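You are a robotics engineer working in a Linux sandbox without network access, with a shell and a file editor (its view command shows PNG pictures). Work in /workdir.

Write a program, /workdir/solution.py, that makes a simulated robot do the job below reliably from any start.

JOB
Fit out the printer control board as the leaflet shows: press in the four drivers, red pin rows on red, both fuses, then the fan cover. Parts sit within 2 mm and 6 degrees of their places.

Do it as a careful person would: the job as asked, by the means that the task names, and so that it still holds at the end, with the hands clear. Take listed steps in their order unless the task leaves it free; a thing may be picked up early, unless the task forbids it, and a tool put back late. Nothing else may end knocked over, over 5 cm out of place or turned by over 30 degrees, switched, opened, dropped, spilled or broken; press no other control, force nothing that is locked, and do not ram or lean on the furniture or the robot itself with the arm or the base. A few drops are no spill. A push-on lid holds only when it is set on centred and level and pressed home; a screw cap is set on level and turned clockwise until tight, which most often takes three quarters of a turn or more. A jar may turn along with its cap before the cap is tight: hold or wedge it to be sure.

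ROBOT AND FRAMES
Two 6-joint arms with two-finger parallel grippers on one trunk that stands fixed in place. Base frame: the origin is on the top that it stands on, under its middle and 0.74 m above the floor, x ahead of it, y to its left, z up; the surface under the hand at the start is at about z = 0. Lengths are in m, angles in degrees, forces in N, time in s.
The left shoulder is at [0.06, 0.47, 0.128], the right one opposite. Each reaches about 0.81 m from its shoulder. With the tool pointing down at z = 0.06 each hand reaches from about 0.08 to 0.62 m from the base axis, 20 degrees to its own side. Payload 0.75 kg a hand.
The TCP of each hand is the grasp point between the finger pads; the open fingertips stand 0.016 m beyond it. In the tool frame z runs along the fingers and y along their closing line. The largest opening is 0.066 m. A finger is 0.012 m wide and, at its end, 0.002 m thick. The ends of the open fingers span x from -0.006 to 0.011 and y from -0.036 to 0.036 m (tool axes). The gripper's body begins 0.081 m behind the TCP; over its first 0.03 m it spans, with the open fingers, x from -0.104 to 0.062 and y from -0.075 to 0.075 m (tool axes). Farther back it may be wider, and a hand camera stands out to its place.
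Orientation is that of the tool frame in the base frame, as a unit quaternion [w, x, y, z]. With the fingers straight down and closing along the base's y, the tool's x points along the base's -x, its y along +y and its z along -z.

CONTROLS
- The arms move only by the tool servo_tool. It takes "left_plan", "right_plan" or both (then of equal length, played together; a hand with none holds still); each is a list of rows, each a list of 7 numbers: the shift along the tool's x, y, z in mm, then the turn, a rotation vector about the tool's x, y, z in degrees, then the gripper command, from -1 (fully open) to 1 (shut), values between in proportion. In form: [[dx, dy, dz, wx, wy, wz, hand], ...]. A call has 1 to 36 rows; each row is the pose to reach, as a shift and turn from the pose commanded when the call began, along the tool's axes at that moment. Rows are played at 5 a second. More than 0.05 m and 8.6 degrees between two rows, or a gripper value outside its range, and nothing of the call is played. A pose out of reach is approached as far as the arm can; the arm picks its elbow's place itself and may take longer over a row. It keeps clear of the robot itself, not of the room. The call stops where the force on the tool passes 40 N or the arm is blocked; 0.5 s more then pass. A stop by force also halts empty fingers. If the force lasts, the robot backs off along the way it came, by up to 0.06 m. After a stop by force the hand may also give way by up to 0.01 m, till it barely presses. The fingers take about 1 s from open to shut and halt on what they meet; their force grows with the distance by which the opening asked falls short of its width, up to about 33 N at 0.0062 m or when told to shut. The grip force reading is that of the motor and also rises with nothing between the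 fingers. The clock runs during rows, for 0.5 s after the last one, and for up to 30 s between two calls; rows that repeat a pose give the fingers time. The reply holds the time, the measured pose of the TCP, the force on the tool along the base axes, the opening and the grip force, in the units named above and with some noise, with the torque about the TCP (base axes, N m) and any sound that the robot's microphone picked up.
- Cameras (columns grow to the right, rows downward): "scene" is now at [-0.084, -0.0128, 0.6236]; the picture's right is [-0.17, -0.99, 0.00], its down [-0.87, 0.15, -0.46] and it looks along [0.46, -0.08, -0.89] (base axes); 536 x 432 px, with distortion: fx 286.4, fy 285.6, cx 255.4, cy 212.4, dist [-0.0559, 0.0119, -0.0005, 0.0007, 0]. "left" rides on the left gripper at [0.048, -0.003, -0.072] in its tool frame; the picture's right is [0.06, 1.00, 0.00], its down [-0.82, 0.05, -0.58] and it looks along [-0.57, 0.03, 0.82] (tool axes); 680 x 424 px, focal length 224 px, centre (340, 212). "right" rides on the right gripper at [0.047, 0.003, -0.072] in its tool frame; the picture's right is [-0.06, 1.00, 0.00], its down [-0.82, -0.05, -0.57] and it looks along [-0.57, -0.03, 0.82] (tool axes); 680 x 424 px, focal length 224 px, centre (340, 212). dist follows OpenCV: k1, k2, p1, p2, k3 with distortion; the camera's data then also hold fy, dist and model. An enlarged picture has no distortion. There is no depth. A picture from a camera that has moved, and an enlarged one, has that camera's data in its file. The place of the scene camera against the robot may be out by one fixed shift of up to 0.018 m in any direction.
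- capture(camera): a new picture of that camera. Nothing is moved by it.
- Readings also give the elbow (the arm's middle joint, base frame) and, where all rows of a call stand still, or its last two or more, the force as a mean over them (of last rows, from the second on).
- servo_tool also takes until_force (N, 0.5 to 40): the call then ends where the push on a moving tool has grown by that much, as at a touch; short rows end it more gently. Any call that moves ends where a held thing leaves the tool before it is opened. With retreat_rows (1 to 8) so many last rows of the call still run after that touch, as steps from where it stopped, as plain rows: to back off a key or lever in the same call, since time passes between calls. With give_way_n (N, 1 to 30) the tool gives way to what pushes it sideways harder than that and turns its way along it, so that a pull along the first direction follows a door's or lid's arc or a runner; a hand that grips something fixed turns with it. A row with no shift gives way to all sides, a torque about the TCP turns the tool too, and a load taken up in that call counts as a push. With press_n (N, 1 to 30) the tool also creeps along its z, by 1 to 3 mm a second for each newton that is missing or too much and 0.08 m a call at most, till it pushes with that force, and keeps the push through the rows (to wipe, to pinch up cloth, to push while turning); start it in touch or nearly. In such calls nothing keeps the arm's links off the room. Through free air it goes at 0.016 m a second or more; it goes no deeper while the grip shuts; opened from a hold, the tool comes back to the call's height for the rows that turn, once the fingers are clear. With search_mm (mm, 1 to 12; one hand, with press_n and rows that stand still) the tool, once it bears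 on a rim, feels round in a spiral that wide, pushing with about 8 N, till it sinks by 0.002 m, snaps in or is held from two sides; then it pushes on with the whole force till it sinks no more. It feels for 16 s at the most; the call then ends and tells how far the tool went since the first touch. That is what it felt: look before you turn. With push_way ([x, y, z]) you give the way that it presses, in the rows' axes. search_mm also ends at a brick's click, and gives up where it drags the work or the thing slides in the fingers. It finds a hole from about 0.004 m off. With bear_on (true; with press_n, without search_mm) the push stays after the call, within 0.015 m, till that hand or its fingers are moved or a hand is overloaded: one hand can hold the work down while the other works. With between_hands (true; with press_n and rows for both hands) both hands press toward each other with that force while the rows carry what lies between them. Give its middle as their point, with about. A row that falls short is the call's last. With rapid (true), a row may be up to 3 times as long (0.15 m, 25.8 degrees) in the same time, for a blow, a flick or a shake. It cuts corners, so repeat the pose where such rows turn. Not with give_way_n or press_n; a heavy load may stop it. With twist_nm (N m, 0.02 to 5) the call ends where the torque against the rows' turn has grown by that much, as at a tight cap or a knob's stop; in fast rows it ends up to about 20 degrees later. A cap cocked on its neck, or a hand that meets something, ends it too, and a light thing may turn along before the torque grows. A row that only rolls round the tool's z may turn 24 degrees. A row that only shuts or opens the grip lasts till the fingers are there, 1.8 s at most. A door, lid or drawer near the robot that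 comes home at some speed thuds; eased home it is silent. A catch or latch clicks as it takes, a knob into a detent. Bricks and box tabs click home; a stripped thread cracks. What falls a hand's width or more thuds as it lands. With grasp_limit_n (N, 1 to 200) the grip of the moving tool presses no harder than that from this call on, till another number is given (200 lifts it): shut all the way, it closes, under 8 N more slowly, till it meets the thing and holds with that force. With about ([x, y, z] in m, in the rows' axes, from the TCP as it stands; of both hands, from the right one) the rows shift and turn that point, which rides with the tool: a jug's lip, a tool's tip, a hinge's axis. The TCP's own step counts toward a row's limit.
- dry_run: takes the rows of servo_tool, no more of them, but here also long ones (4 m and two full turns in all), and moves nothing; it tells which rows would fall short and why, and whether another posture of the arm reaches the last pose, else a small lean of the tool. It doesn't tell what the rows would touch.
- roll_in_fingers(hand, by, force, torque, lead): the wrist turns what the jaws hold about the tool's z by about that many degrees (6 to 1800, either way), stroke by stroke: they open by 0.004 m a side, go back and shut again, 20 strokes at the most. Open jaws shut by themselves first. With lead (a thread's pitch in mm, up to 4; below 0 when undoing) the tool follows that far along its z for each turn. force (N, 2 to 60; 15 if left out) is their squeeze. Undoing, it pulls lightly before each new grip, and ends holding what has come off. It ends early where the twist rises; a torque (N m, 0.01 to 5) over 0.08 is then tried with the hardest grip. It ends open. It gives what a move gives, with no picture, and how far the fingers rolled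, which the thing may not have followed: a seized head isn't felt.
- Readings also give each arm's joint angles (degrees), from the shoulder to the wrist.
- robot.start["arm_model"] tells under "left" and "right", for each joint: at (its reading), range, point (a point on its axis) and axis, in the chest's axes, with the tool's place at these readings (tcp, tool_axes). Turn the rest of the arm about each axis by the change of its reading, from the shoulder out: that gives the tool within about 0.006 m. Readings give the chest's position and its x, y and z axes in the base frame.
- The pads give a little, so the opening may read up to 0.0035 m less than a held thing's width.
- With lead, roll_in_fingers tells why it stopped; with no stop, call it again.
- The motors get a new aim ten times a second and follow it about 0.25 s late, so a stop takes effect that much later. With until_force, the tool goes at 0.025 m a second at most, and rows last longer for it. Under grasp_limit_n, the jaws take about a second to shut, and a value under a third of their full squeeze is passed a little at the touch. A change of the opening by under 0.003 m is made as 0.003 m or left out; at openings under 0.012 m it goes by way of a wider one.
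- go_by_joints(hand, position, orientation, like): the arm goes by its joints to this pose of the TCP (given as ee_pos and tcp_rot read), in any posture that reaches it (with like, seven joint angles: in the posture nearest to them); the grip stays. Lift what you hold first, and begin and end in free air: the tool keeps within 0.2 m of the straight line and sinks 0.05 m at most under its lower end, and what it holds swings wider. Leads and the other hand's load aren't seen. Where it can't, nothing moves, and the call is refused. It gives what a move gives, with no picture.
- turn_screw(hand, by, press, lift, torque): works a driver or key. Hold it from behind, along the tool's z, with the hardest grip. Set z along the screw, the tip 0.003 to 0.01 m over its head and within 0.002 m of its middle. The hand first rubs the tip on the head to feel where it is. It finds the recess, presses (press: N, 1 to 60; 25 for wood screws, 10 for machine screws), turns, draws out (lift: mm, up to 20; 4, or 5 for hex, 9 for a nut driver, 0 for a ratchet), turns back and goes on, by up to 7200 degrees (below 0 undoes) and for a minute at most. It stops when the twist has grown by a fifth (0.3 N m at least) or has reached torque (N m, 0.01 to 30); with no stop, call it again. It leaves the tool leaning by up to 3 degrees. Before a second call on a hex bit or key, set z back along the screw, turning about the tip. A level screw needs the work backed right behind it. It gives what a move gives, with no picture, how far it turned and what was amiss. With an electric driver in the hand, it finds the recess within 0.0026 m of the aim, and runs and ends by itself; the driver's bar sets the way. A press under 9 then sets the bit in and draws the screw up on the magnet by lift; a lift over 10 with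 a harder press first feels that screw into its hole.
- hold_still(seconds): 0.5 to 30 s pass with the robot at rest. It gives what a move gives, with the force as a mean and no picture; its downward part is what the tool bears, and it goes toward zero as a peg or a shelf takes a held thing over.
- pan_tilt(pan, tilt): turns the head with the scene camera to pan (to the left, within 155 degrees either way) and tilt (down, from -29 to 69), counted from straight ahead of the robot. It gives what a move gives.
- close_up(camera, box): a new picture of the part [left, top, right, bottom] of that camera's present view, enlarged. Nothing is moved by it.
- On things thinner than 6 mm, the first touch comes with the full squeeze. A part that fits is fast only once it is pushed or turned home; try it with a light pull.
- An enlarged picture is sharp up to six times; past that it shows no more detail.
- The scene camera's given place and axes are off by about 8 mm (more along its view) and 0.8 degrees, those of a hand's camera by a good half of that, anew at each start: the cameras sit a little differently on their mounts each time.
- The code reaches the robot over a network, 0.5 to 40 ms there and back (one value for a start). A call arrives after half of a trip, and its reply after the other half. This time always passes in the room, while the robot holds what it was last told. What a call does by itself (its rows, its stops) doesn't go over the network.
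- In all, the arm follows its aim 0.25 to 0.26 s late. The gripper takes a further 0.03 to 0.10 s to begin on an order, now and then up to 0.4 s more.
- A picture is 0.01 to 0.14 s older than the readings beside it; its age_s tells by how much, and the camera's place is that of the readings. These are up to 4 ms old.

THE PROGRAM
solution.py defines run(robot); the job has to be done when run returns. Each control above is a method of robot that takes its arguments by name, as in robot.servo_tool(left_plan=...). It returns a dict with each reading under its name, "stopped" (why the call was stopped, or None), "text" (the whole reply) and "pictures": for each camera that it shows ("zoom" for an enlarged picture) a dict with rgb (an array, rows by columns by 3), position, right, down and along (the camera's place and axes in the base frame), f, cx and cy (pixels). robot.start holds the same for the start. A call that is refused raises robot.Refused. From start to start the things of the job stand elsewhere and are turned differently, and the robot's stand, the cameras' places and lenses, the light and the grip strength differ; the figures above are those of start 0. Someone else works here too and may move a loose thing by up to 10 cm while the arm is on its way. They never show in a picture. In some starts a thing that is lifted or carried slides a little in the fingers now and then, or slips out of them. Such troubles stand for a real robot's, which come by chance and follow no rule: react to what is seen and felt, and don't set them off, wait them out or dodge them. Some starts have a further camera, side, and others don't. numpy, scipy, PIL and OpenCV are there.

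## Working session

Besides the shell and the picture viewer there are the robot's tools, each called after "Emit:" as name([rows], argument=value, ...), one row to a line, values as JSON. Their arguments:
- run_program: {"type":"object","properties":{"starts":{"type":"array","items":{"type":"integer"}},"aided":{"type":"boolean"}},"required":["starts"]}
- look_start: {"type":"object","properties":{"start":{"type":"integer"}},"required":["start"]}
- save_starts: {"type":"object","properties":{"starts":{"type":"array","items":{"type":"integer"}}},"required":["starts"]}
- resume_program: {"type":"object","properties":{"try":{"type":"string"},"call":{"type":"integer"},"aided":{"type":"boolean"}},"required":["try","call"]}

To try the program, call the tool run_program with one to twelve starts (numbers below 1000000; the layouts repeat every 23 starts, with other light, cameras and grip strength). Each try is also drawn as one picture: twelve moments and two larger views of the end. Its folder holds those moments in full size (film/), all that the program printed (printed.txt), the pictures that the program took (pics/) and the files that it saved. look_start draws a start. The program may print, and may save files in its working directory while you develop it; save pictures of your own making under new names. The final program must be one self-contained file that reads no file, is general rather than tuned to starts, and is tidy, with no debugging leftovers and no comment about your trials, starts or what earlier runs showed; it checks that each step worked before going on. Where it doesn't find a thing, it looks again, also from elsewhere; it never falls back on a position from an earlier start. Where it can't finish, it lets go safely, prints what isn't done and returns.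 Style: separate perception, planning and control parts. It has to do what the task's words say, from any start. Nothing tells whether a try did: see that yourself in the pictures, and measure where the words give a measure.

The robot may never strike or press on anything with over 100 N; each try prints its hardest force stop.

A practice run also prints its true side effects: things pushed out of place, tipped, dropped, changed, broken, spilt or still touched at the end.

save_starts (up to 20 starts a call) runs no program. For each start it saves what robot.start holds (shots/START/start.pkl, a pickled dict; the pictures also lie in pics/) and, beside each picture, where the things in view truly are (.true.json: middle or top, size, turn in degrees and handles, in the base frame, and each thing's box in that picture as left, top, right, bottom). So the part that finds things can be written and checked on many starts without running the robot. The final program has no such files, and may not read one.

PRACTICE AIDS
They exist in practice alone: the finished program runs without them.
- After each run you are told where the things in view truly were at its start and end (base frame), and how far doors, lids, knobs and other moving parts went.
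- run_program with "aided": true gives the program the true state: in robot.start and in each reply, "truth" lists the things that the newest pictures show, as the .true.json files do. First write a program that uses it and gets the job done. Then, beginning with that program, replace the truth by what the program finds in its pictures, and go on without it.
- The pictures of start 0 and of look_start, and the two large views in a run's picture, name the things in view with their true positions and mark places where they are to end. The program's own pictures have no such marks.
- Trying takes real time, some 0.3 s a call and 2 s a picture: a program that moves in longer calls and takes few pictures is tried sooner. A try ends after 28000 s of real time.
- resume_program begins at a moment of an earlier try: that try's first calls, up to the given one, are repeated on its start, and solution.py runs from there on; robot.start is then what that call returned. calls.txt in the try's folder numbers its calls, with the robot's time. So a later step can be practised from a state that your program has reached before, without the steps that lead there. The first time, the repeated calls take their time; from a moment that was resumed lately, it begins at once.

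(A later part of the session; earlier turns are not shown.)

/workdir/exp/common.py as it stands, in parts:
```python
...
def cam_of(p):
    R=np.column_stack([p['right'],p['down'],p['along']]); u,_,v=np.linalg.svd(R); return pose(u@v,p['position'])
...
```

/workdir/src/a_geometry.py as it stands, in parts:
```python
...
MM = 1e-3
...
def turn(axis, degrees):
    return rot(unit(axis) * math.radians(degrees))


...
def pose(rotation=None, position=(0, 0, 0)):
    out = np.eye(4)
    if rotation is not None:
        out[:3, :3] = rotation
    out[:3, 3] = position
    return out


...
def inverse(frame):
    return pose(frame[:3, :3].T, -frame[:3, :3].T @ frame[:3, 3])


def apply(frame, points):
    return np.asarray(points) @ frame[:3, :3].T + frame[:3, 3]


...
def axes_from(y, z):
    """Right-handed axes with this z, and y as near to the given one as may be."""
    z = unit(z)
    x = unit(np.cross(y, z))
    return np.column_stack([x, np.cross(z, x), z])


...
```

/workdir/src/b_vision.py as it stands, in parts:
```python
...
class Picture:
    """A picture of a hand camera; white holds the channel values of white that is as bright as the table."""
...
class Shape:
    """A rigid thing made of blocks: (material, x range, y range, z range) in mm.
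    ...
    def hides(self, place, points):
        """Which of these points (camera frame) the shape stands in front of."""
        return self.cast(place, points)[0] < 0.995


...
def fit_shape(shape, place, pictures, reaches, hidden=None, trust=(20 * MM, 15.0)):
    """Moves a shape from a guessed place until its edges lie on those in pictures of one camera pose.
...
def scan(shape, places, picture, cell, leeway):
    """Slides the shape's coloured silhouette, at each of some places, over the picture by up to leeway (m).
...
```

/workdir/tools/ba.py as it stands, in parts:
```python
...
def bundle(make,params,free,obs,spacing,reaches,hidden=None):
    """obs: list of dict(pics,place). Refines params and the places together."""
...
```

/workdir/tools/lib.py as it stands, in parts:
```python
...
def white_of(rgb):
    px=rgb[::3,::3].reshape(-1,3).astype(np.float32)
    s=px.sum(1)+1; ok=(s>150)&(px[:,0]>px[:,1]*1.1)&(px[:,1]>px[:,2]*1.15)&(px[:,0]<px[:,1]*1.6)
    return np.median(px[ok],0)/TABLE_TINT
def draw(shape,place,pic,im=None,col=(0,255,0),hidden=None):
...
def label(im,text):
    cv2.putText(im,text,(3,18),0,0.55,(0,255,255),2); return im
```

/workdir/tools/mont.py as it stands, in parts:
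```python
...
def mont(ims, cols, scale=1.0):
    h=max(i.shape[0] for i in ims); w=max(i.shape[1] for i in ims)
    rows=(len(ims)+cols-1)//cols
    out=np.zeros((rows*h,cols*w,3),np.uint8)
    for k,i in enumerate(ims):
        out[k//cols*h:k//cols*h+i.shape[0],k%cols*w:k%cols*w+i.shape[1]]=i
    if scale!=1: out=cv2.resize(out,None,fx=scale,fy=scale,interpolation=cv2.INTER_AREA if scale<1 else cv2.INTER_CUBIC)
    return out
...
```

```bash
cd /workdir; cat exp/common.py; cat tools/lib.py; cat tools/ba.py; cat /tmp/board.py; cat /tmp/parts.py; cat /tmp/kin.py
```

```text
import pickle, time
np.set_printoptions(precision=2,suppress=True,linewidth=200)
def R_of(q): return Rotation.from_quat([q[1],q[2],q[3],q[0]]).as_matrix()
def q_of(R):
    q=Rotation.from_matrix(R[:3,:3]).as_quat(); return [float(q[3]),float(q[0]),float(q[1]),float(q[2])]
class Raw:
    def __init__(s,robot,side):
        s.robot=robot; s.side=side; s.k=Kinematics(robot.start['arm_model'][side],np.array(robot.start['chest position'])); s.grip=-1; s.r=robot.start
    def meas(s): return pose(R_of(s.r[s.side+'_tcp_rot']),s.r[s.side+'_ee_pos'])
    def q(s): return s.k.from_reading(s.r[s.side+'_joint angles'])
    def jump(s,T):
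        s.r=s.robot.go_by_joints(hand=s.side,position=T[:3,3].tolist(),orientation=q_of(T),like=s.k.to_reading(s.k.solve(T))); s.cmd=T
    def rows(s,Ts,**kw):
        rows=[]
        for T in Ts:
            D=inverse(s.cmd)@T
            rows.append((D[:3,3]*1000).tolist()+np.degrees(rotvec(D)).tolist()+[s.grip])
        s.r=s.robot.servo_tool(**{s.side+'_plan':rows},**kw); s.cmd=Ts[-1]
        if s.r['stopped']: print('STOP',s.r['stopped'])
    def line(s,T,step=0.03):
        d,a=gap(s.cmd,T); n=max(1,int(math.ceil(max(d/step,a/7))))
        s.rows([blend(s.cmd,T,(i+1)/n) for i in range(n)])
def down(p,yaw=0,tilt=0):
    "tool with fingers down; yaw 0: tool x along -X; tilt>0 puts the camera side down"
    return pose(turn(Z,yaw)@np.diag([-1.,1,-1])@turn(Y,-tilt),p)
def cam_of(p):
    R=np.column_stack([p['right'],p['down'],p['along']]); u,_,v=np.linalg.svd(R); return pose(u@v,p['position'])
def proj(p,P):
    c=apply(inverse(cam_of(p)),P); return c[...,:2]/c[...,2:]*p['f']+[p['cx'],p['cy']]
def zoom_at(robot,side,uv,k):
    w,h=680/k,424/k
    l=float(np.clip(uv[0]-w/2,0,680-w)); t=float(np.clip(uv[1]-h/2,0,424-h))
    return robot.close_up(camera=side,box=[round(l),round(t),round(l+w),round(t+h)])['pictures']['zoom']
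def blob_near(p,uv,rad):
    im=cv2.GaussianBlur(p['rgb'].astype(np.float32),(0,0),1)+4
    ch=np.log(im); ch-=ch.mean(2,keepdims=True)
    yy,xx=np.mgrid[:424,:680]; near=(xx-uv[0])**2+(yy-uv[1])**2<rad**2
    ok=near&(im.sum(2)>130); med=np.median(ch[ok],0)
    m=ok&(np.linalg.norm(ch-med,axis=2)>0.3)
    lab,n=ndimage.label(cv2.dilate(m.astype(np.uint8),np.ones((5,5))))
    if n==0: return uv
    cs=np.array(ndimage.center_of_mass(m,lab,range(1,n+1)))[:,::-1]; ar=ndimage.sum(m,lab,range(1,n+1))
    d=np.linalg.norm(cs-uv,axis=1)+1000*(ar<60)
    return cs[np.argmin(d)]
import os,sys,glob,pickle
sys.path.insert(0,'/workdir/tools')
from mont import mont
for _f in sorted(glob.glob('/workdir/src/[a-y]_*.py')): exec(compile(open(_f).read(),_f,'exec'),globals())
exec(open('/workdir/exp/common.py').read(),globals())
def white_of(rgb):
    px=rgb[::3,::3].reshape(-1,3).astype(np.float32)
    s=px.sum(1)+1; ok=(s>150)&(px[:,0]>px[:,1]*1.1)&(px[:,1]>px[:,2]*1.15)&(px[:,0]<px[:,1]*1.6)
    return np.median(px[ok],0)/TABLE_TINT
def draw(shape,place,pic,im=None,col=(0,255,0),hidden=None):
    if im is None: im=np.clip(pic.rgb[:,:,::-1]*170,0,255).astype(np.uint8).copy()
    e=visible_edges(shape,place,pic,hidden)
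    if len(e.index):
        _,px,n=edge_lines(shape,place,pic,e.index)
        for p,nn in zip(px,n):
            t=np.array([nn[1],-nn[0]])*2
            cv2.line(im,tuple(((p-t)*16).astype(int)),tuple(((p+t)*16).astype(int)),col,1,cv2.LINE_AA,4)
    return im
def label(im,text):
    cv2.putText(im,text,(3,18),0,0.55,(0,255,255),2); return im
exec(open('/workdir/tools/lib.py').read())
def bundle(make,params,free,obs,spacing,reaches,hidden=None):
    """obs: list of dict(pics,place). Refines params and the places together."""
    for reach in reaches:
        sh=Shape(make(params),spacing)
        def pts(p):
            b=np.array([Shape.block_corners(*x[1:]) for x in make(p)])*MM
            return b[sh.owners,sh.starts]+sh.shares[:,None]*(b[sh.owners,sh.ends]-b[sh.owners,sh.starts])
        dP=np.stack([(pts({**params,k:params[k]+0.01})-sh.edge_points)/0.01 for k in free],-1)
        H=np.eye(len(free))*1e-2; g=np.zeros(len(free)); allr=[]
        for o in obs:
            f=fit_shape(sh,o['place'],o['pics'],[reach,reach],o.get('hidden'),o.get('trust',(0.02,15))); o['place']=T=f.place; o['fit']=f
            J=[];r=[];w=[]
            for pic in o['pics']:
                e=visible_edges(sh,T,pic,o.get('hidden'))
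                if len(e.index)<6: continue
                px,n,wt=find_edges(sh,T,e,reach,reach<=0.6*MM)
                P=apply(T,sh.edge_points[e.index]); flat=P[:,:2]/P[:,2:]
                m=np.sum((pic.rays(px)[:,:2]-flat)*n,1)*P[:,2]
                G=np.column_stack([n,-np.sum(flat*n,1)])
                sp=np.maximum(0.35*reach,0.6*P[:,2]/pic.f)
                J.append(np.hstack([G,np.cross(P-apply(T,sh.middle),G),np.einsum('ni,nik->nk',G@T[:3,:3],dP[e.index])])); r.append(m); w.append(wt/(1+(m/sp)**2)**2/(3*sp)**2)
            if not J: continue
            J=np.vstack(J);r=np.concatenate(r);w=np.concatenate(w); allr.append(np.abs(r))
            A=J.T@(J*w[:,None]); b=J.T@(w*r); tr=o.get('trust',(1,60)); K=np.linalg.solve(A[:6,:6]+np.diag([tr[0]**-2]*3+[np.radians(tr[1])**-2]*3),A[:6,6:])
            H+=A[6:,6:]-A[6:,:6]@K; g+=b[6:]-K.T@b[:6]
        d=np.linalg.solve(H,g)
        for k,v in zip(free,d): params[k]+=v
        print('reach',reach/MM,'median miss',np.median(np.concatenate(allr))/MM,'step',np.abs(d).max())
    sd=np.sqrt(np.diag(np.linalg.inv(H)))
    print(', '.join(f'{k}={params[k]:.2f}({s:.2f})' for k,s in zip(free,sd)))
    return params
exec(open('/workdir/tools/ba.py').read())
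def fingers(o):
    w=o/2
    return [b for s in (-1,1) for b in [('finger?',(-2,10),(s*(w-.5),s*(w+3)),(17,-54),(-16,24),(s*(w-.5),s*(w+24)))]]
def make(p):
    P=type('P',(),p)
    zp=P.zp
    b=[('metal',(-P.px+P.pcx,P.px+P.pcx),(-P.py+P.pcy,P.py+P.pcy),(P.p0,P.pz)),('dark',(P.bx0,P.bx1),(-P.by,P.by),(zp-1.6,zp))]
    for i,m in enumerate(('white','white','purple','green')):
        y=(1.5-i)*P.pitch
        b.append((m,(P.lx0,P.lx1),(y-P.ly+P.lcy,y+P.ly+P.lcy),(zp,zp+0.02)))
        b.append(('dark?',(P.sx-P.sl-3,P.sx+P.sl+3),(y-P.rb+0.01,y+P.rb-0.01),(zp,P.sz-1.3)))
        for e in (-1,1): b.append(('dark?',(P.sx+e*P.sl,P.sx+e*(P.sl+2.5)),(y-P.ro,y+P.ro),(zp,P.sz)))
        for m,s in (('red',1),('blue',-1)):
            b.append((m,(P.sx-P.sl,P.sx+P.sl),(y+s*P.rb,y+s*P.ro),(P.sz-1.2,P.sz),(P.sx-P.sl,P.sx+P.sl),(y+s*P.ri,y+s*P.ro)))
            b.append((m+'?',(P.sx-P.sl,P.sx+P.sl),(y+s*P.rb,y+s*P.ro),(zp,P.sz-1.2)))
        b.append(('white',(P.cx0,P.cx1),(y-P.cy,y+P.cy),(zp,P.cz)))
    b.append(('green',(P.tx0,P.tx1),(P.ty0,P.ty1),(zp,P.tz)))
    for y in (P.f1,P.f2):
        b.append(('dark',(P.fx-P.fw,P.fx+P.fw),(y-P.fl,y+P.fl),(zp,P.fz)))
    return b
params0=dict(px=62,py=94,p0=0,pcx=0,pcy=0,pz=4,zp=9,bx0=-52,bx1=52,by=75,pitch=32,lx0=-8.5,lx1=2.2,ly=9,lcy=0,sx=19.3,sl=10.4,ri=8.5,rb=7.3,ro=10,sz=17.5,cx0=44,cx1=50,cy=6,cz=14,tx0=-48.5,tx1=-38.5,ty0=-65,ty1=-47,tz=19,f1=44,f2=4,fx=-34,fw=4,fl=10.5,fz=17)
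params=dict(px=61.8,py=93.8,pcx=0,pcy=0,p0=0,pz=3.6,zp=10.6,bx0=-51.8,bx1=51.8,by=74.8,pitch=32,lx0=-9.6,lx1=1.6,ly=9.1,lcy=0,sx=17.9,sl=10.3,ri=8.2,rb=7.1,ro=9.9,sz=19.1,cx0=42,cx1=48,cy=6.2,cz=17.3,tx0=-50,tx1=-40,ty0=-64,ty1=-46,tz=21,f1=44.6,f2=4.5,fx=-34,fw=4.1,fl=10.5,fz=19)
L=pickle.load(open('data/board0.pkl','rb')); pl=pickle.load(open('/tmp/places2.pkl','rb')); fp=pickle.load(open('/tmp/fplaces.pkl','rb'))
W={s:white_of(np.vstack([l['full']['rgb'] for l in L if l['side']==s])) for s in ('left','right')}
F=Shape([('finger',)+b[1:] for b in fingers(66)],20)
obs=[]
for l,T in zip(L,pl):
    fT=fp[0 if l['side']=='left' else 1][0]
    obs.append(dict(pics=[Picture(z,W[l['side']]) for z in l['zooms']],place=T@pose(None,[0,0,-0.0016]),hidden=lambda p,fT=fT:F.hides(fT,p)))
sh=Shape(make(params),3)
for i in (21,23,24): 
    o=obs[i]; best=None
    for d in itertools.product((-3,0,3),repeat=2):
        f=fit_shape(sh,inverse(cam_of(L[i]['full']))@pose(rot(np.radians([1+d[0]/2,-2.5+d[1]/2,0])),[.312+d[0]*.002,-.028+d[1]*.002,0]),[Picture(L[i]['full'],W['left'])],np.array([8,6,4,3,2,1])*MM,o['hidden'])
        if best is None or f.quality>best.quality: best=f
    o['place']=best.place
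for o in obs: o['place']=fit_shape(sh,o['place'],o['pics'],np.array([4,3,2,2])*MM,o['hidden']).place
free=[k for k in params if k not in('pitch','zp','pcx')]
bundle(make,params,free,obs,2.0,np.array([1.5,1,1,.6,.6,.6,.5,.5,.4,.4,.4,.3,.3,.3])*MM)
sh=Shape(make(params),1.5)
print([round(o['fit'].quality,2) for o in obs])
cv2.imwrite('v/b.png',mont([draw(sh,obs[i]['place'],obs[i]['pics'][j]) for i,j in ((0,3),(2,1),(4,1),(19,3))],2,1))
pickle.dump([o['place'] for o in obs],open('/tmp/places3.pkl','wb'))

def ortho(z,x0,x1,y0,y1,res=0.04):
    xs=np.arange(x1,x0,-res); ys=np.arange(y1,y0,-res); P=np.stack(np.broadcast_arrays(xs[:,None],ys[None,:],z),-1)*MM
    st=[]
    for o in obs:
        if o['fit'].quality<0.6: continue
        C=apply(o['place'],P)
        for pic in o['pics']:
            if pic.f/C[...,2].mean()<3000: continue
            uv=pic.project(C); v=sample(pic.rgb,uv); 
            if o['hidden'](C[::40,::40].reshape(-1,3)).any() or not pic.holds(uv).all(): continue
            st.append(v/np.median(v))
    im=np.clip(np.sqrt(np.mean(st,0))*110,0,255).astype(np.uint8)[:,:,::-1].copy()
    for x in range(int(x0)+1,int(x1)):
        r=int((x1-x)/res); cv2.line(im,(0,r),(14 if x%2==0 else 7,r),(0,255,255),1)
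        if x%2==0: cv2.putText(im,str(x),(16,r+4),0,0.35,(0,255,255),1)
    for y in range(int(y0)+1,int(y1)):
        c=int((y1-y)/res); cv2.line(im,(c,0),(c,14 if y%2==0 else 7),(0,255,255),1)
        if y%2==0: cv2.putText(im,str(y),(c-8,26),0,0.35,(0,255,255),1)
    return im,np.mean(np.std(st,0)),len(st)
for z in (18,18.5,19,19.5,20): print(z,ortho(z,-38.5,-29.5,-6,15,0.1)[1:],ortho(z,8,28,10,22,0.1)[1:])
for z in (13,14,15,16,17,18,19): print(z,ortho(z,16.5,19.5,81.5,84.5,0.1)[1:])
ims=[ortho(params['sz'],3,33,2,30,0.05)[0],np.vstack([ortho(19,-41,-27,31,57,0.05)[0],ortho(19,-41,-27,-9,17,0.05)[0]]),np.vstack([ortho(z,13,23,77,89,0.05)[0] for z in (12,15.6,18)])]
cv2.imwrite('v/b.png',np.hstack([np.pad(i,((0,600-i.shape[0]),(0,4),(0,0))) for i in ims]))
exec(open('/workdir/tools/ba.py').read())
def driver(col):
    def make(p):
        P=type('P',(),p)
        b=[(col,(-P.L,P.L),(-P.W,P.W),(P.h,P.b)),(col,(-P.sl,P.sl),(-P.sw,P.sw),(P.b,P.sb))]
        for m,s in (('red',1),('blue',-1)):
            b+=[(m,(-P.L,P.L),(s*P.wi,s*P.W),(0,P.h)),(m,(-P.L,P.L),(s*P.ti,s*P.W),(P.b,P.t))]
            b+=[('gold',((i-3.5)*P.pitch-P.pw,(i-3.5)*P.pitch+P.pw),(s*P.row-P.pt,s*P.row+P.pt),(-P.pl,0)) for i in range(8)]
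        b+=[(col,(-P.sl,P.sl),(-P.sw,P.sw),(P.sb,P.top))]
        return b
    return make
dp=dict(L=10.15,W=7.6,h=2.5,b=4.1,sl=7,sw=5,sb=7,wi=5.1,ti=5.1,t=5.3,pitch=2.54,pw=0.45,pt=0.4,row=6.35,pl=6,top=16)
def fuse(col):
    def make(p):
        P=type('P',(),p)
        b=[(col,(-P.T,P.T),(-P.W,P.W),(0,P.h)),(col,(-P.lt,P.lt),(-P.lw,P.lw),(P.h,P.top))]
        for s in (1,-1): b+=[('metal',(-P.bt,P.bt),(s*P.bi,s*P.bo),(-P.bs,0)),('metal',(-P.bt,P.bt),(s*P.bi,s*P.bo),(-P.bs,-P.bl),(-.2,.2),(s*(P.bi+.7),s*(P.bo-.7)))]
        return b
    return make
fp_=dict(T=2,W=9,h=10.3,lt=2.55,lw=9.55,top=12.3,bt=0.6,bi=2,bo=7.2,bs=5.3,bl=6.5)
L=pickle.load(open('data/views0.pkl','rb'))
W={s:white_of(np.vstack([l['full']['rgb'] for l in L if l['side']==s])) for s in ('left','right')}
def rests(sh,rots,centre,step=15):
    out=[]
    for R0 in rots:
        for a in range(0,360,step):
            R=turn(Z,a)@R0; T=pose(R,centre-R@sh.middle); out.append(T)
    return out
ims=[]
allobs={}
for i,l in enumerate(L):
    if l['name'] in('holder','cover'): continue
    isd=l['name'] in('white','purple')
    make=driver(l['name']) if isd else fuse(l['name']); sh=Shape(make(dp if isd else fp_),0.7)
    pic=Picture(l['zoom'],W[l['side']]); C=cam_of(l['zoom'])
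    t0=time.time()
    best=None
    ray=pic.rays(pic.size/2); d=np.linalg.norm(np.array(l['P'])-C[:3,3])
    cen=apply(C,unit(ray)*(d+0.003))
    rots=[turn(X,105),turn(X,-105),turn(Y,100),turn(Y,-100),np.eye(3),turn(X,180)] if isd else [turn(Y,87)]
    sc=scan(sh,[inverse(C)@T for T in rests(sh,rots,cen)],pic,0.8*MM,8*MM); t1=time.time()
    fs=[fit_shape(sh,T,[pic],np.array([2.5,2,1.5,1,1,.6,.4])*MM) for s,T in sc[:3]]
    f=max(fs,key=lambda f:f.quality)
    Wd=C@f.place
    print(i,l['name'],[round(s) for s,T in sc[:3]],[round(x.quality,2) for x in fs],f.count,apply(Wd,sh.middle)*1000,round(angle_between(Wd[:3,2],Z)),round(t1-t0,2),round(time.time()-t1,2))
    allobs.setdefault(l['name'],[]).append(dict(pics=[pic],place=f.place))
for names,mk,pp,fixed in ((('white','purple'),driver,dp,('pitch','row')),(('red','blue'),fuse,fp_,('lw',))):
    for n in names:
        p=dict(pp); print(n)
        import io,contextlib
        buf=io.StringIO()
        with contextlib.redirect_stdout(buf): bundle(mk(n),p,[k for k in p if k not in fixed],allobs[n],0.5,np.array([1,.8,.6,.6,.5,.4,.3,.3,.25,.25])*MM)
        print('\n'.join(buf.getvalue().split('\n')[-3:]))
        sh=Shape(mk(n)(p),0.6)
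        ims+=[draw(sh,o['place'],o['pics'][0])[:,130:550] for o in allobs[n][:3]]
cv2.imwrite('v/b.png',mont(ims,4,0.85))
exec(open('/workdir/tools/lib.py').read())
from scipy.optimize import least_squares
L=pickle.load(open('data/board0.pkl','rb')); pl=pickle.load(open('/tmp/places3.pkl','rb')); fp=pickle.load(open('/tmp/fplaces.pkl','rb'))
st=pickle.load(open('shots/0/start.pkl','rb'))
def torque(k,q):
    T,P,A=k.chain(q)
    ms=[(0.8,P[1]+(P[2]-P[1])*0.74,1),(0.74,P[2]+(P[3]-P[2])*0.62,2),(0.115,P[3]+T[:3,2]*0.047,4),(0.70,P[3]+T[:3,2]*0.115-T[:3,0]*0.012,5)]
    return np.array([sum(np.cross(c-P[j],[0,0,-9.81*m])@A[j] for m,c,l in ms if l>=j) for j in range(6)])
for side in ('right','left'):
    k=Kinematics(st['arm_model'][side],np.array([0,0,0.128]))
    D=[(l,T) for l,T in zip(L,pl) if l['side']==side]
    M0=np.mean([inverse(l['meas'])@cam_of(l['full']) for l,T in D],0); u,_,v=np.linalg.svd(M0[:3,:3]); M0[:3,:3]=u@v
    fT=fp[0 if side=='left' else 1][0]
    Mf=pose(M0[:3,:3],-M0[:3,:3]@(apply(fT,[0.004,0,0.016]))+[0.004,0,0.016])
    Q=[k.solve(cam_of(l['full'])@inverse(M0)) for l,T in D]
    tau=[torque(k,q) for q in Q]
    # joint errors per view for a nominal board
    B=pose(None,[0.315,-0.028,0])
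    print(side,Mf[:3,3]*1000)
    for (l,T),q,t in zip(D,Q,tau):
        qt=k.solve(B@inverse(T)@inverse(Mf))
        print(np.round(np.degrees(q)).astype(int),np.degrees(qt-q) if qt is not None else None,t[1:])
    for mode in (0,1,2):
        def res(x):
            B=pose(turn(Z,x[2]),[0.315+x[0]*MM,-0.028+x[1]*MM,0]); M=Mf@pose(rot(np.radians(x[3:6])),x[6:9]*MM); r=[]
            for (l,T),q,t in zip(D,Q,tau):
                d=x[9:15]+(mode>0)*x[15:21]*t+(mode>1)*x[21:27]*np.tanh(t/0.05)
                E=k.forward(q+np.radians(d))@M@T@inverse(B)
                tip=k.forward(q)[:3,3]
                r+=list((apply(E,tip)-tip)*1000)+list(np.degrees(rotvec(E))*3)
            return np.concatenate([r,x[3:6]/0.5,x[6:9]/0.5,x[9:]/5,[x[2]/.1]])
        s=least_squares(res,np.zeros(27),loss='soft_l1'); r=res(s.x)[:6*len(D)].reshape(-1,6)
        print(' mode',mode,'rms mm',r[:,:3].std(0),'deg',r[:,3:].std(0)/3); print('   board',s.x[:3],'cam',s.x[3:9],'\n   off',s.x[9:15],'flex',s.x[15:21],'lash',s.x[21:])
```

```bash
cd /workdir; mkdir -p dev; cp /tmp/board.py /tmp/parts.py /tmp/kin.py /tmp/places3.pkl /tmp/fplaces.pkl dev/; cat tools/mont.py; cat exp/views.py; cat > /tmp/t.py <<'E'
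exec(open('/workdir/tools/lib.py').read())
L=pickle.load(open('data/views0.pkl','rb'))
for i,l in enumerate(L): print(i,l['name'],l['side'],list(l.keys()),np.array(l['full']['position']),np.array(l['full']['along']), l['zoom']['f'])
cv2.imwrite('v/a.png',mont([label(L[i]['zoom']['rgb'][:,:,::-1].copy(),str(i)) for i in range(24,30)],2,1))
E
python3 /tmp/t.py; cat shots/0/pics/*scene*.true.json | head -c 3000
```

```text
import sys, cv2, numpy as np
def mont(ims, cols, scale=1.0):
    h=max(i.shape[0] for i in ims); w=max(i.shape[1] for i in ims)
    rows=(len(ims)+cols-1)//cols
    out=np.zeros((rows*h,cols*w,3),np.uint8)
    for k,i in enumerate(ims):
        out[k//cols*h:k//cols*h+i.shape[0],k%cols*w:k%cols*w+i.shape[1]]=i
    if scale!=1: out=cv2.resize(out,None,fx=scale,fy=scale,interpolation=cv2.INTER_AREA if scale<1 else cv2.INTER_CUBIC)
    return out
if __name__=='__main__':
    out=sys.argv[1]; cols=int(sys.argv[2]); scale=float(sys.argv[3])
    ims=[]
    for f in sys.argv[4:]:
        i=cv2.imread(f); cv2.putText(i,f.split('/')[-1][:-4],(3,14),0,0.5,(0,255,255),1); ims.append(i)
    cv2.imwrite(out,mont(ims,cols,scale))
def run(robot):
    L,R=Raw(robot,'left'),Raw(robot,'right')
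    L.jump(down([0.3,0.35,0.25]))
    log=[]
    def view(a,name,P,yaw,tilt,h,k,centre=True):
        T=down(P,yaw,tilt); T=shifted(T,Z*h+T[:3,0]*-0.02)
        if a.k.solve(T,0.05) is None: print('skip',name,yaw,tilt); return
        a.jump(shifted(T,Z*0.03) if a.k.solve(shifted(T,Z*0.03)) is not None else T); a.line(T)
        p=robot.capture(camera=a.side)['pictures'][a.side]
        uv=proj(p,np.array(P))
        if centre: uv=blob_near(p,uv,55)
        z=zoom_at(robot,a.side,uv,k) if k else None
        log.append(dict(name=name,side=a.side,P=P,yaw=yaw,tilt=tilt,full=p,zoom=z,meas=a.meas(),q=a.q(),cmd=T))
    for yaw,tilt in ((0,0),(90,0),(150,0),(-60,0),(60,35),(120,35),(10,35),(60,-25)):
        view(R,'white',[0.138,-0.162,0.008],yaw,tilt,0.05,6)
    for yaw,tilt in ((-19,0),(71,0),(161,0),(71,40),(-19,35),(161,35)):
        view(R,'purple',[0.329,-0.172,0.008],yaw,tilt,0.05,6)
    for yaw,tilt in ((45,0),(-45,0),(135,0),(45,40),(-45,35),(135,35)):
        view(R,'red',[0.395,-0.186,0.002],yaw,tilt,0.05,6)
    for yaw,tilt in ((0,0),(90,0),(45,35),(135,25)):
        view(R,'holder',[0.235,-0.198,0.006],yaw,tilt,0.06,2.5,False)
    R.jump(down([0.3,-0.35,0.25]))
    for yaw,tilt in ((0,0),(-90,0),(-170,0),(-90,35),(-20,35),(60,20)):
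        view(L,'cover',[0.246,0.178,0.024],yaw,tilt,0.11,1.3,False)
    for yaw,tilt in ((0,0),(-90,0),(0,35)):
        view(L,'blue',[0.292,0.098,0.002],yaw,tilt,0.06,6)
    pickle.dump(log,open('views.pkl','wb'))
0 white right ['name', 'side', 'P', 'yaw', 'tilt', 'full', 'zoom', 'meas', 'q', 'cmd'] [ 0.11 -0.16  0.13] [ 0.57 -0.03 -0.82] 1350.3
1 white right ['name', 'side', 'P', 'yaw', 'tilt', 'full', 'zoom', 'meas', 'q', 'cmd'] [ 0.14 -0.19  0.13] [ 0.04  0.57 -0.82] 1340.0
2 white right ['name', 'side', 'P', 'yaw', 'tilt', 'full', 'zoom', 'meas', 'q', 'cmd'] [ 0.16 -0.18  0.13] [-0.48  0.32 -0.82] 1350.3
3 white right ['name', 'side', 'P', 'yaw', 'tilt', 'full', 'zoom', 'meas', 'q', 'cmd'] [ 0.13 -0.14  0.13] [ 0.26 -0.51 -0.82] 1338.4
4 white right ['name', 'side', 'P', 'yaw', 'tilt', 'full', 'zoom', 'meas', 'q', 'cmd'] [ 0.1  -0.21  0.1 ] [ 0.51  0.79 -0.34] 1338.4
5 white right ['name', 'side', 'P', 'yaw', 'tilt', 'full', 'zoom', 'meas', 'q', 'cmd'] [ 0.17 -0.22  0.1 ] [-0.44  0.83 -0.34] 1340.0
6 white right ['name', 'side', 'P', 'yaw', 'tilt', 'full', 'zoom', 'meas', 'q', 'cmd'] [ 0.08 -0.17  0.1 ] [ 0.93  0.12 -0.35] 1338.4
7 white right ['name', 'side', 'P', 'yaw', 'tilt', 'full', 'zoom', 'meas', 'q', 'cmd'] [ 0.14 -0.15  0.14] [ 0.12  0.13 -0.98] 1338.4
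8 purple right ['name', 'side', 'P', 'yaw', 'tilt', 'full', 'zoom', 'meas', 'q', 'cmd'] [ 0.3  -0.16  0.13] [ 0.53 -0.22 -0.82] 1338.4
9 purple right ['name', 'side', 'P', 'yaw', 'tilt', 'full', 'zoom', 'meas', 'q', 'cmd'] [ 0.32 -0.2   0.13] [ 0.22  0.53 -0.82] 1338.4
10 purple right ['name', 'side', 'P', 'yaw', 'tilt', 'full', 'zoom', 'meas', 'q', 'cmd'] [ 0.35 -0.18  0.13] [-0.53  0.22 -0.82] 1338.4
11 purple right ['name', 'side', 'P', 'yaw', 'tilt', 'full', 'zoom', 'meas', 'q', 'cmd'] [ 0.3  -0.23  0.1 ] [ 0.34  0.9  -0.26] 1338.4
12 purple right ['name', 'side', 'P', 'yaw', 'tilt', 'full', 'zoom', 'meas', 'q', 'cmd'] [ 0.27 -0.15  0.1 ] [ 0.87 -0.35 -0.35] 1338.4
13 purple right ['name', 'side', 'P', 'yaw', 'tilt', 'full', 'zoom', 'meas', 'q', 'cmd'] [ 0.39 -0.19  0.1 ] [-0.88  0.33 -0.34] 1340.0
14 red right ['name', 'side', 'P', 'yaw', 'tilt', 'full', 'zoom', 'meas', 'q', 'cmd'] [ 0.38 -0.21  0.12] [ 0.42  0.38 -0.82] 1340.0
15 red right ['name', 'side', 'P', 'yaw', 'tilt', 'full', 'zoom', 'meas', 'q', 'cmd'] [ 0.38 -0.16  0.12] [ 0.38 -0.43 -0.82] 1338.4
16 red right ['name', 'side', 'P', 'yaw', 'tilt', 'full', 'zoom', 'meas', 'q', 'cmd'] [ 0.41 -0.21  0.12] [-0.38  0.43 -0.82] 1350.3
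17 red right ['name', 'side', 'P', 'yaw', 'tilt', 'full', 'zoom', 'meas', 'q', 'cmd'] [ 0.35 -0.23  0.09] [ 0.7   0.66 -0.26] 1338.4
18 red right ['name', 'side', 'P', 'yaw', 'tilt', 'full', 'zoom', 'meas', 'q', 'cmd'] [ 0.35 -0.14  0.1 ] [ 0.63 -0.69 -0.34] 1338.4
19 red right ['name', 'side', 'P', 'yaw', 'tilt', 'full', 'zoom', 'meas', 'q', 'cmd'] [ 0.44 -0.23  0.09] [-0.65  0.68 -0.34] 1340.0
20 holder right ['name', 'side', 'P', 'yaw', 'tilt', 'full', 'zoom', 'meas', 'q', 'cmd'] [ 0.21 -0.2   0.14] [ 0.57 -0.04 -0.82] 559.6
21 holder right ['name', 'side', 'P', 'yaw', 'tilt', 'full', 'zoom', 'meas', 'q', 'cmd'] [ 0.23 -0.23  0.14] [ 0.04  0.57 -0.82] 559.6
22 holder right ['name', 'side', 'P', 'yaw', 'tilt', 'full', 'zoom', 'meas', 'q', 'cmd'] [ 0.19 -0.24  0.11] [ 0.69  0.63 -0.34] 559.6
23 holder right ['name', 'side', 'P', 'yaw', 'tilt', 'full', 'zoom', 'meas', 'q', 'cmd'] [ 0.27 -0.24  0.12] [-0.59  0.63 -0.5 ] 559.6
24 cover left ['name', 'side', 'P', 'yaw', 'tilt', 'full', 'zoom', 'meas', 'q', 'cmd'] [0.22 0.18 0.21] [ 0.57  0.04 -0.82] 291.7
25 cover left ['name', 'side', 'P', 'yaw', 'tilt', 'full', 'zoom', 'meas', 'q', 'cmd'] [0.24 0.21 0.21] [ 0.03 -0.57 -0.82] 291.7
26 cover left ['name', 'side', 'P', 'yaw', 'tilt', 'full', 'zoom', 'meas', 'q', 'cmd'] [0.27 0.19 0.21] [-0.56 -0.13 -0.82] 291.7
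27 cover left ['name', 'side', 'P', 'yaw', 'tilt', 'full', 'zoom', 'meas', 'q', 'cmd'] [0.24 0.24 0.18] [ 0.02 -0.94 -0.35] 291.7
28 cover left ['name', 'side', 'P', 'yaw', 'tilt', 'full', 'zoom', 'meas', 'q', 'cmd'] [0.18 0.2  0.18] [ 0.89 -0.28 -0.35] 291.7
29 cover left ['name', 'side', 'P', 'yaw', 'tilt', 'full', 'zoom', 'meas', 'q', 'cmd'] [0.22 0.13 0.19] [ 0.38  0.73 -0.57] 291.7
30 blue left ['name', 'side', 'P', 'yaw', 'tilt', 'full', 'zoom', 'meas', 'q', 'cmd'] [0.26 0.1  0.13] [ 0.57  0.04 -0.82] 1340.0
31 blue left ['name', 'side', 'P', 'yaw', 'tilt', 'full', 'zoom', 'meas', 'q', 'cmd'] [0.29 0.13 0.13] [ 0.03 -0.57 -0.82] 1338.4
32 blue left ['name', 'side', 'P', 'yaw', 'tilt', 'full', 'zoom', 'meas', 'q', 'cmd'] [0.23 0.1  0.11] [ 0.94  0.04 -0.35] 1340.0
{"time_s": 0.0, "things": [{"name": "white motor driver", "centre": [0.406, -0.221, 0.008], "size": [0.015, 0.02, 0.022], "yaw": -156.0, "tilt": 105, "foot_top_z": [-0.003, 0.018], "box": [293, 141, 302, 151]}, {"name": "white motor driver", "centre": [0.138, -0.162, 0.008], "size": [0.015, 0.02, 0.022], "yaw": -119.0, "tilt": 105, "foot_top_z": [-0.003, 0.018], "box": [295, 231, 307, 242]}, {"name": "purple motor driver", "centre": [0.329, -0.172, 0.008], "size": [0.015, 0.02, 0.022], "yaw": 161.0, "tilt": 105, "foot_top_z": [-0.003, 0.018], "box": [283, 165, 291, 176]}, {"name": "green motor driver", "centre": [0.407, -0.117, 0.008], "size": [0.015, 0.02, 0.022], "yaw": -51.0, "tilt": 105, "foot_top_z": [-0.003, 0.018], "box": [256, 147, 265, 156]}, {"name": "red blade fuse", "centre": [0.395, -0.186, 0.002], "size": [0.019, 0.005, 0.019], "yaw": -135.0, "tilt": 87, "foot_top_z": [-0.001, 0.005], "box": [281, 149, 290, 157]}, {"name": "blue blade fuse", "centre": [0.292, 0.098, 0.002], "size": [0.019, 0.005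, 0.019], "yaw": -90.0, "tilt": 87, "foot_top_z": [-0.001, 0.005], "box": [182, 196, 190, 203]}, {"name": "fan cover", "centre": [0.246, 0.178, 0.024], "size": [0.179, 0.048, 0.058], "yaw": 178.0, "tilt": 90, "foot_top_z": [0.0, 0.048], "box": [136, 177, 166, 255]}, {"name": "control board leaflet", "centre": [0.598, -0.006, 0.133], "size": [0.42, 0.193, 0.265], "yaw": -86.0, "tilt": 0, "foot_top_z": [0.0, 0.265], "box": [104, -3, 289, 146]}, {"name": "yellow air duct", "centre": [0.364, 0.231, 0.011], "size": [0.026, 0.022, 0.022], "yaw": -90.0, "tilt": 0, "foot_top_z": [0.0, 0.022], "box": [125, 175, 137, 188]}, {"name": "green air duct", "centre": [0.42, 0.241, 0.011], "size": [0.026, 0.022, 0.022], "yaw": -90.0, "tilt": 0, "foot_top_z": [0.0, 0.022], "box": [123, 158, 135, 170]}, {"name": "fuse holder", "centre": [0.235, -0.198, 0.006], "size": [0.08, 0.032, 0.012], "yaw": -90.0, "tilt": 0, "foot_top_z": [0.0, 0.012], "box": [288, 193, 322, 209]}, {"name": "fan shroud", "centre": [0.39, 0.31, 0.023], "size": [0.045, 0.04, 0.046], "yaw": -90.0, "tilt": 0, "foot_top_z": [0.0, 0.046], "box": [89, 163, 112, 187]}, {"name": "carriage front plate", "centre": [0.27, 0.325, 0.014], "size": [0.136, 0.098, 0.028], "yaw": -90.0, "tilt": 0, "foot_top_z": [0.0, 0.028], "box": [62, 197, 122, 242]}, {"name": "hot end", "centre": [0.403, 0.375, 0.011], "size": [0.022, 0.083, 0.022], "yaw": -90.0, "tilt": 0, "foot_top_z": [0.0, 0.022], "box": [69, 163, 83, 191]}]}
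```

View /workdir/v/a.png

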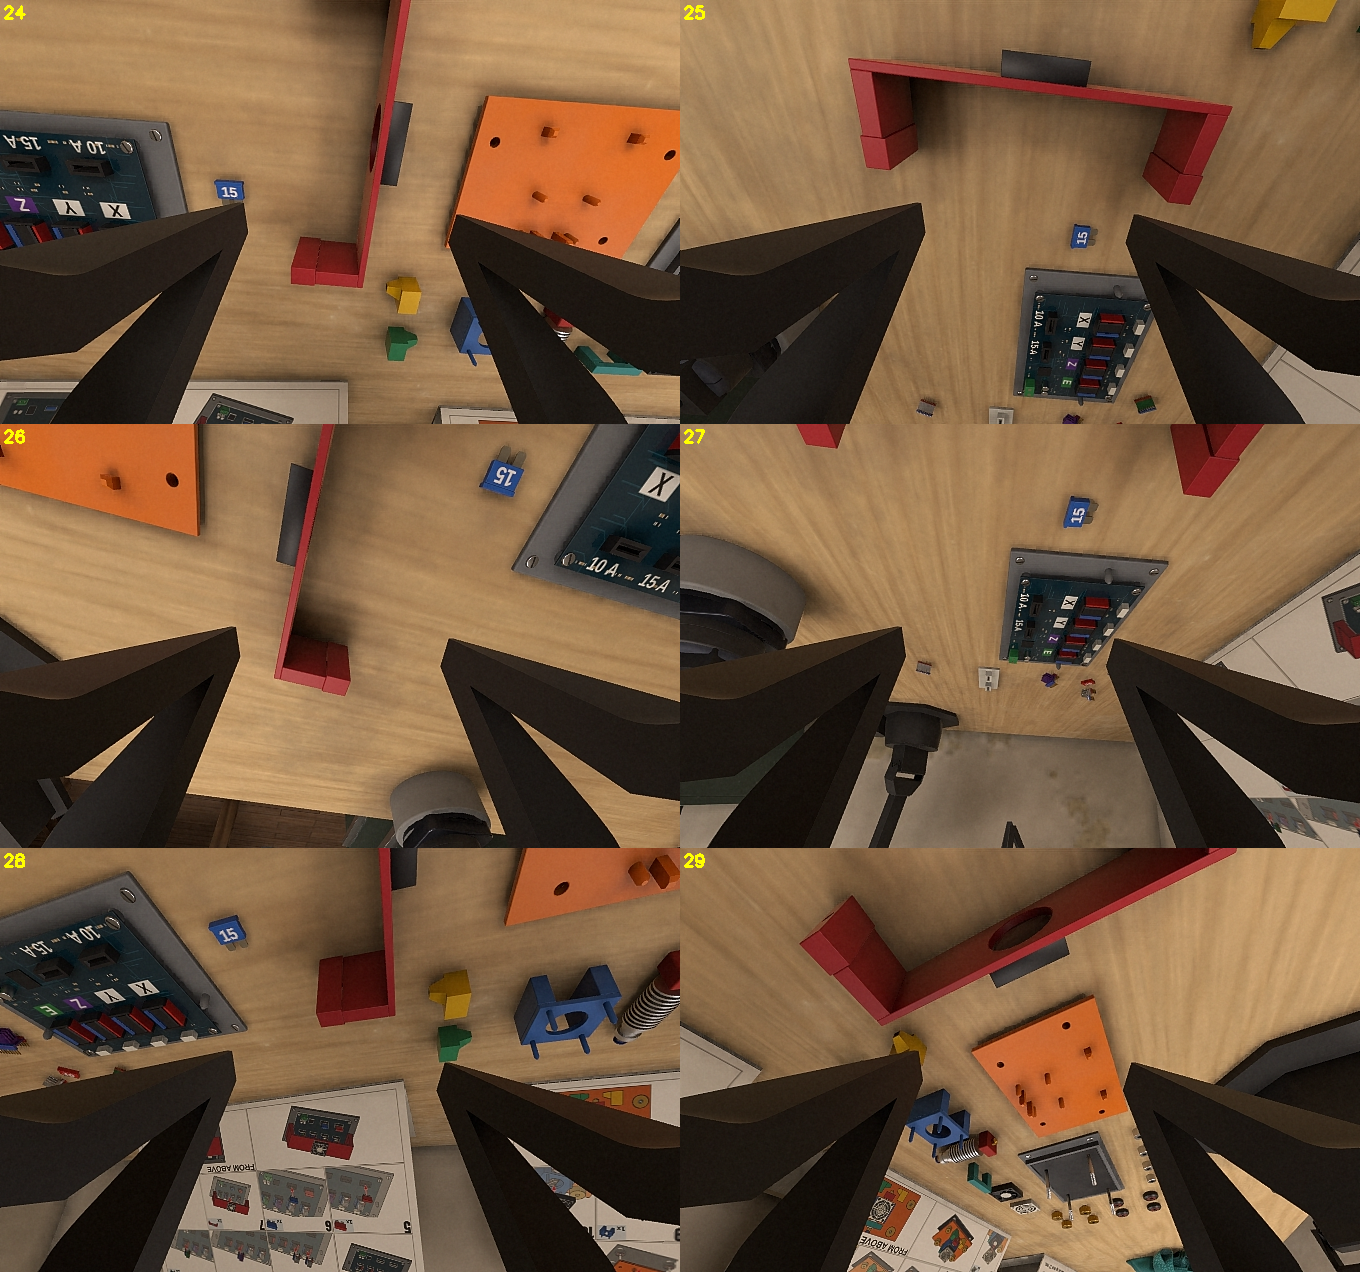

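```bash
cd /workdir; cat > dev/cover.py <<'E'
exec(open('/workdir/tools/ba.py').read())
def fingers(o):
    w=o/2
    return [b for s in (-1,1) for b in [('finger',(-2,10),(s*(w-.5),s*(w+3)),(17,-54),(-16,24),(s*(w-.5),s*(w+24)))]]
def make(p):
    P=type('P',(),p)
    b=[('red',(-P.W,P.W),(-P.L,P.L),(P.z1,P.z2)),('dark',(-P.f,P.f),(-P.f,P.f),(P.z2,P.z3))]
    for s in (-1,1):
        b+=[('red',(-P.lw,P.lw),(s*P.li,s*P.lo),(P.fz,P.z1)),('red',(-P.fw,P.fw),(s*P.fi,s*P.fo),(0,P.fz))]
    return b
params=dict(W=24,L=89.5,z1=45,z2=48,f=20,z3=58,lw=24,li=77,lo=89,fz=16,fw=24,fi=76.5,fo=89.5)
L=pickle.load(open('data/views0.pkl','rb')); fp=pickle.load(open('dev/fplaces.pkl','rb'))
W={s:white_of(np.vstack([l['full']['rgb'] for l in L if l['side']==s])) for s in ('left','right')}
F=Shape(fingers(66),20); hid=lambda p:F.hides(fp[0][0],p)
sh=Shape(make(params),3)
obs=[]
for i in (24,25,26,28,29):
    l=L[i]; C=cam_of(l['full']); pics=[Picture(l['full'],W['left']),Picture(l['zoom'],W['left'])]
    best=None
    R=axes_from(X,Y)
    for a in (-8,-4,0,4,8):
        Rr=turn(Z,a-2)@R
        T=inverse(C)@pose(Rr,np.array([.246,.178,.024])-Rr@sh.middle)
        s,T=scan(sh,[T],pics[0],2.5*MM,30*MM)[0]
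        f=fit_shape(sh,T,pics,np.array([8,6,4,3,2,1.5,1])*MM,hid)
        if best is None or f.quality>best.quality: best=f
    print(i,best.quality,best.count,apply(C@best.place,sh.middle)*1000)
    obs.append(dict(pics=pics,place=best.place,hidden=hid))
bundle(make,params,[k for k in params if k not in ('L','W')],obs,1.5,np.array([3,3,2,2,1.5,1,1,.6,.6,.6,.6,.6])*MM)
sh=Shape(make(params),2)
cv2.imwrite('v/b.png',mont([draw(sh,o['place'],o['pics'][1],hidden=hid) for o in obs[:2]+obs[3:]],2,1))
E
python3 dev/cover.py; cat > /tmp/t.py <<'E'
import json,glob
for s in range(23):
    seen={}
    for f in glob.glob(f'/workdir/shots/{s}/pics/*.true.json'):
        for t in json.load(open(f))['things']:
            seen.setdefault((t['name'],tuple(t['centre'])),t)
    print(s,' | '.join(f"{t['name'].split()[0]}{'F' if 'fuse' in t['name'] else ''} {int(t['centre'][0]*1000)},{int(t['centre'][1]*1000)},{int(t['centre'][2]*1000)} y{int(t['yaw'])} t{t['tilt']}" for t in seen.values() if any(k in t['name'] for k in ('driver','blade fuse','cover'))))
E
python3 /tmp/t.py
```

```text
24 0.7797263264656067 226 [251.06 184.2   17.78]
25 0.5273768305778503 188 [255.27 184.92  24.17]
26 0.8745594024658203 195 [255.96 180.84  17.77]
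28 0.9410656094551086 159 [249.43 176.92  18.84]
29 0.7650356292724609 271 [256.77 178.38  17.07]
reach 3.0 median miss 1.3124999999853286 step 2.51058073487074
reach 3.0 median miss 0.6303527109575324 step 0.49403922276666973
reach 2.0 median miss 0.5710697203364361 step 0.33068230762924095
reach 2.0 median miss 0.5096418361030869 step 0.13568978555472763
reach 1.5 median miss 0.515252300089153 step 0.0730278662471166
reach 1.0 median miss 0.5082143673286639 step 0.03420864415555228
reach 1.0 median miss 0.5069531539441255 step 0.02449387737595654
reach 0.6 median miss 0.25692007854560045 step 0.39411508486178143
reach 0.6 median miss 0.16172752447076286 step 0.14752731778398767
reach 0.6 median miss 0.13028543877660434 step 0.05975077625321033
reach 0.6 median miss 0.12699186708930668 step 0.03294294360910038
reach 0.6 median miss 0.12790360827977104 step 0.017442510215945325
z1=44.65(0.19), z2=48.76(0.20), f=20.24(0.19), z3=58.83(0.24), lw=24.15(0.26), li=79.58(0.24), lo=89.52(0.30), fz=16.12(0.14), fw=24.15(0.28), fi=78.11(0.24), fo=91.00(0.33)
0 white 406,-221,8 y-156 t105 | white 138,-162,8 y-119 t105 | purple 329,-172,8 y161 t105 | green 407,-117,8 y-51 t105 | redF 395,-186,2 y-135 t87 | blueF 292,98,2 y-90 t87 | fan 246,178,24 y178 t90
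1 white 170,-349,8 y-122 t105 | white 457,-218,8 y-30 t105 | purple 350,-257,8 y174 t105 | green 461,-33,8 y-70 t105 | redF 334,-126,7 y-28 t106 | blueF 416,-34,2 y-81 t87 | fan 376,127,24 y-9 t90
2 white 451,-282,8 y-46 t105 | white 116,-171,8 y47 t105 | purple 112,-4,8 y103 t105 | green 245,-317,8 y65 t105 | redF 314,-186,2 y126 t87 | blueF 462,-47,2 y-180 t87 | fan 419,94,24 y117 t90
3 white 223,-111,8 y71 t105 | white 360,-209,8 y7 t105 | purple 398,-23,8 y-105 t105 | green 221,-276,8 y-83 t105 | redF 427,-147,2 y-61 t87 | blueF 148,-136,2 y0 t87 | fan 206,160,24 y20 t90
4 white 186,-239,8 y58 t105 | white 409,-210,8 y-5 t105 | purple 427,118,8 y-91 t105 | green 226,19,8 y-131 t105 | redF 196,-49,2 y132 t87 | blueF 377,71,6 y4 t89 | fan 186,186,24 y75 t90
5 white 324,-235,8 y152 t105 | white 396,-139,8 y142 t105 | purple 162,47,8 y-117 t105 | green 229,-22,8 y49 t105 | redF 61,-130,2 y177 t87 | blueF 389,-299,2 y4 t87 | fan 411,67,24 y130 t90
6 white 317,-173,8 y-134 t105 | white 395,-279,8 y-34 t105 | purple 187,-107,8 y-50 t105 | green 382,-198,8 y88 t105 | redF 141,-193,2 y-176 t87 | blueF 309,115,2 y35 t87 | fan 192,118,24 y-173 t90
7 white 264,-290,8 y-63 t105 | white 111,-1,8 y-93 t105 | purple 423,-123,8 y101 t105 | green 375,-129,8 y-1 t105 | redF 424,-13,2 y60 t87 | blueF 195,-199,7 y-82 t111 | fan 193,203,24 y-180 t90
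8 white 340,-320,8 y-102 t105 | white 136,-319,8 y4 t105 | purple 196,-324,8 y8 t105 | green 329,-229,8 y-83 t105 | redF 131,-240,2 y20 t87 | blueF 173,-79,2 y66 t87 | fan 248,120,24 y160 t90
9 white 111,-152,8 y112 t105 | white 412,-282,8 y27 t105 | purple 209,-152,8 y-50 t105 | green 304,-397,8 y-35 t105 | redF 172,-76,2 y-58 t87 | blueF 331,41,2 y-94 t87 | fan 177,49,24 y-6 t90
10 white 442,-47,8 y-154 t105 | white 91,-104,8 y-89 t105 | purple 432,-178,8 y-142 t105 | green 423,-251,8 y101 t105 | redF 342,-147,2 y-28 t87 | blueF 265,-317,2 y152 t87 | fan 248,71,29 y48 t0
11 white 443,37,8 y-15 t105 | white 332,-248,8 y2 t105 | purple 180,-122,8 y-105 t105 | green 312,-160,8 y-14 t105 | redF 421,-217,2 y-106 t87 | blueF 205,-56,2 y33 t87 | fan 129,17,24 y-105 t90
12 white 316,-260,8 y131 t105 | white 138,-76,8 y77 t105 | purple 458,-179,8 y-154 t105 | green 65,-120,8 y-178 t105 | redF 477,-111,2 y-79 t87 | blueF 181,-211,2 y-152 t87 | fan 271,48,29 y29 t0
13 white 425,-146,8 y-34 t105 | white 363,-191,8 y135 t105 | purple 180,8,8 y2 t105 | green 416,-85,8 y71 t105 | redF 175,-55,2 y-49 t87 | blueF 249,123,2 y62 t87 | fan 419,32,24 y131 t90
14 white 279,-215,8 y95 t105 | white 425,-190,8 y66 t105 | purple 326,165,8 y35 t105 | green 420,-73,8 y-56 t105 | redF 183,-73,2 y162 t87 | blueF 431,92,2 y-48 t87 | fan 128,133,24 y-66 t90
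15 purple 431,14,8 y-170 t105 | green 238,-263,8 y-72 t105 | redF 328,-175,2 y-99 t87 | fan 304,179,24 y-7 t90
16 white 327,-183,8 y49 t105 | green 392,-94,8 y-134 t105 | redF 216,141,2 y-121 t87 | blueF 416,-152,2 y-83 t87 | fan 401,163,24 y166 t90
17 white 440,-105,8 y-72 t105 | purple 432,-32,8 y-136 t105 | green 308,-265,8 y13 t105 | blueF 314,-165,2 y-23 t87 | fan 358,131,24 y1 t90
18 white 452,-93,8 y179 t105 | white 69,-205,8 y129 t105 | purple 294,-184,8 y-83 t105 | green 419,-193,8 y43 t105 | redF 113,-110,2 y-113 t87 | blueF 223,-342,2 y151 t87 | fan 362,84,24 y149 t90
19 white 132,-199,8 y-67 t105 | white 173,-30,8 y116 t105 | purple 174,-144,8 y-20 t105 | green 314,-216,8 y-86 t105 | redF 181,56,2 y63 t87 | blueF 190,-185,2 y-36 t87 | fan 369,153,24 y9 t90
20 white 161,-283,8 y97 t105 | white 154,-39,8 y-88 t105 | purple 84,-125,8 y134 t105 | green 153,-117,8 y33 t105 | redF 388,-163,2 y-64 t87 | blueF 271,-257,2 y-39 t87 | fan 162,80,24 y-134 t90
21 green 317,-155,8 y127 t105 | blueF 382,-179,2 y-37 t87 | fan 232,155,24 y-157 t90
22 white 111,-52,8 y81 t105 | white 192,-74,8 y-35 t105 | purple 335,-181,8 y-69 t105 | green 407,-119,8 y-15 t105 | redF 277,-339,2 y121 t87 | blueF 116,-217,2 y52 t87 | fan 305,115,29 y-11 t0
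```

```bash
cd /workdir; sed -i "s/params=dict(W=24,L=89.5.*/params=dict(W=24,L=88,z1=44,z2=48,f=20,z3=58,lw=24,li=78,lo=88,fz=16,fw=24,fi=76.5,fo=89.5)/; s/not in ('L','W')/not in ('fo',)/" dev/cover.py; python3 dev/cover.py | tail -3; python3 tools/mont.py v/a.png 2 1.2 shots/9/pics/*scene.png shots/4/pics/*scene.png shots/12/pics/*scene.png shots/11/pics/*scene.png
```

```text
reach 0.6 median miss 0.12510886957854905 step 0.05930089722007622
reach 0.6 median miss 0.1258961180207276 step 0.02706551496251237
W=23.74(0.47), L=87.93(0.44), z1=43.91(0.16), z2=47.94(0.16), f=19.92(0.20), z3=57.86(0.22), lw=23.76(0.29), li=78.26(0.21), lo=88.03(0.26), fz=15.85(0.14), fw=23.77(0.33), fi=76.82(0.22)
```

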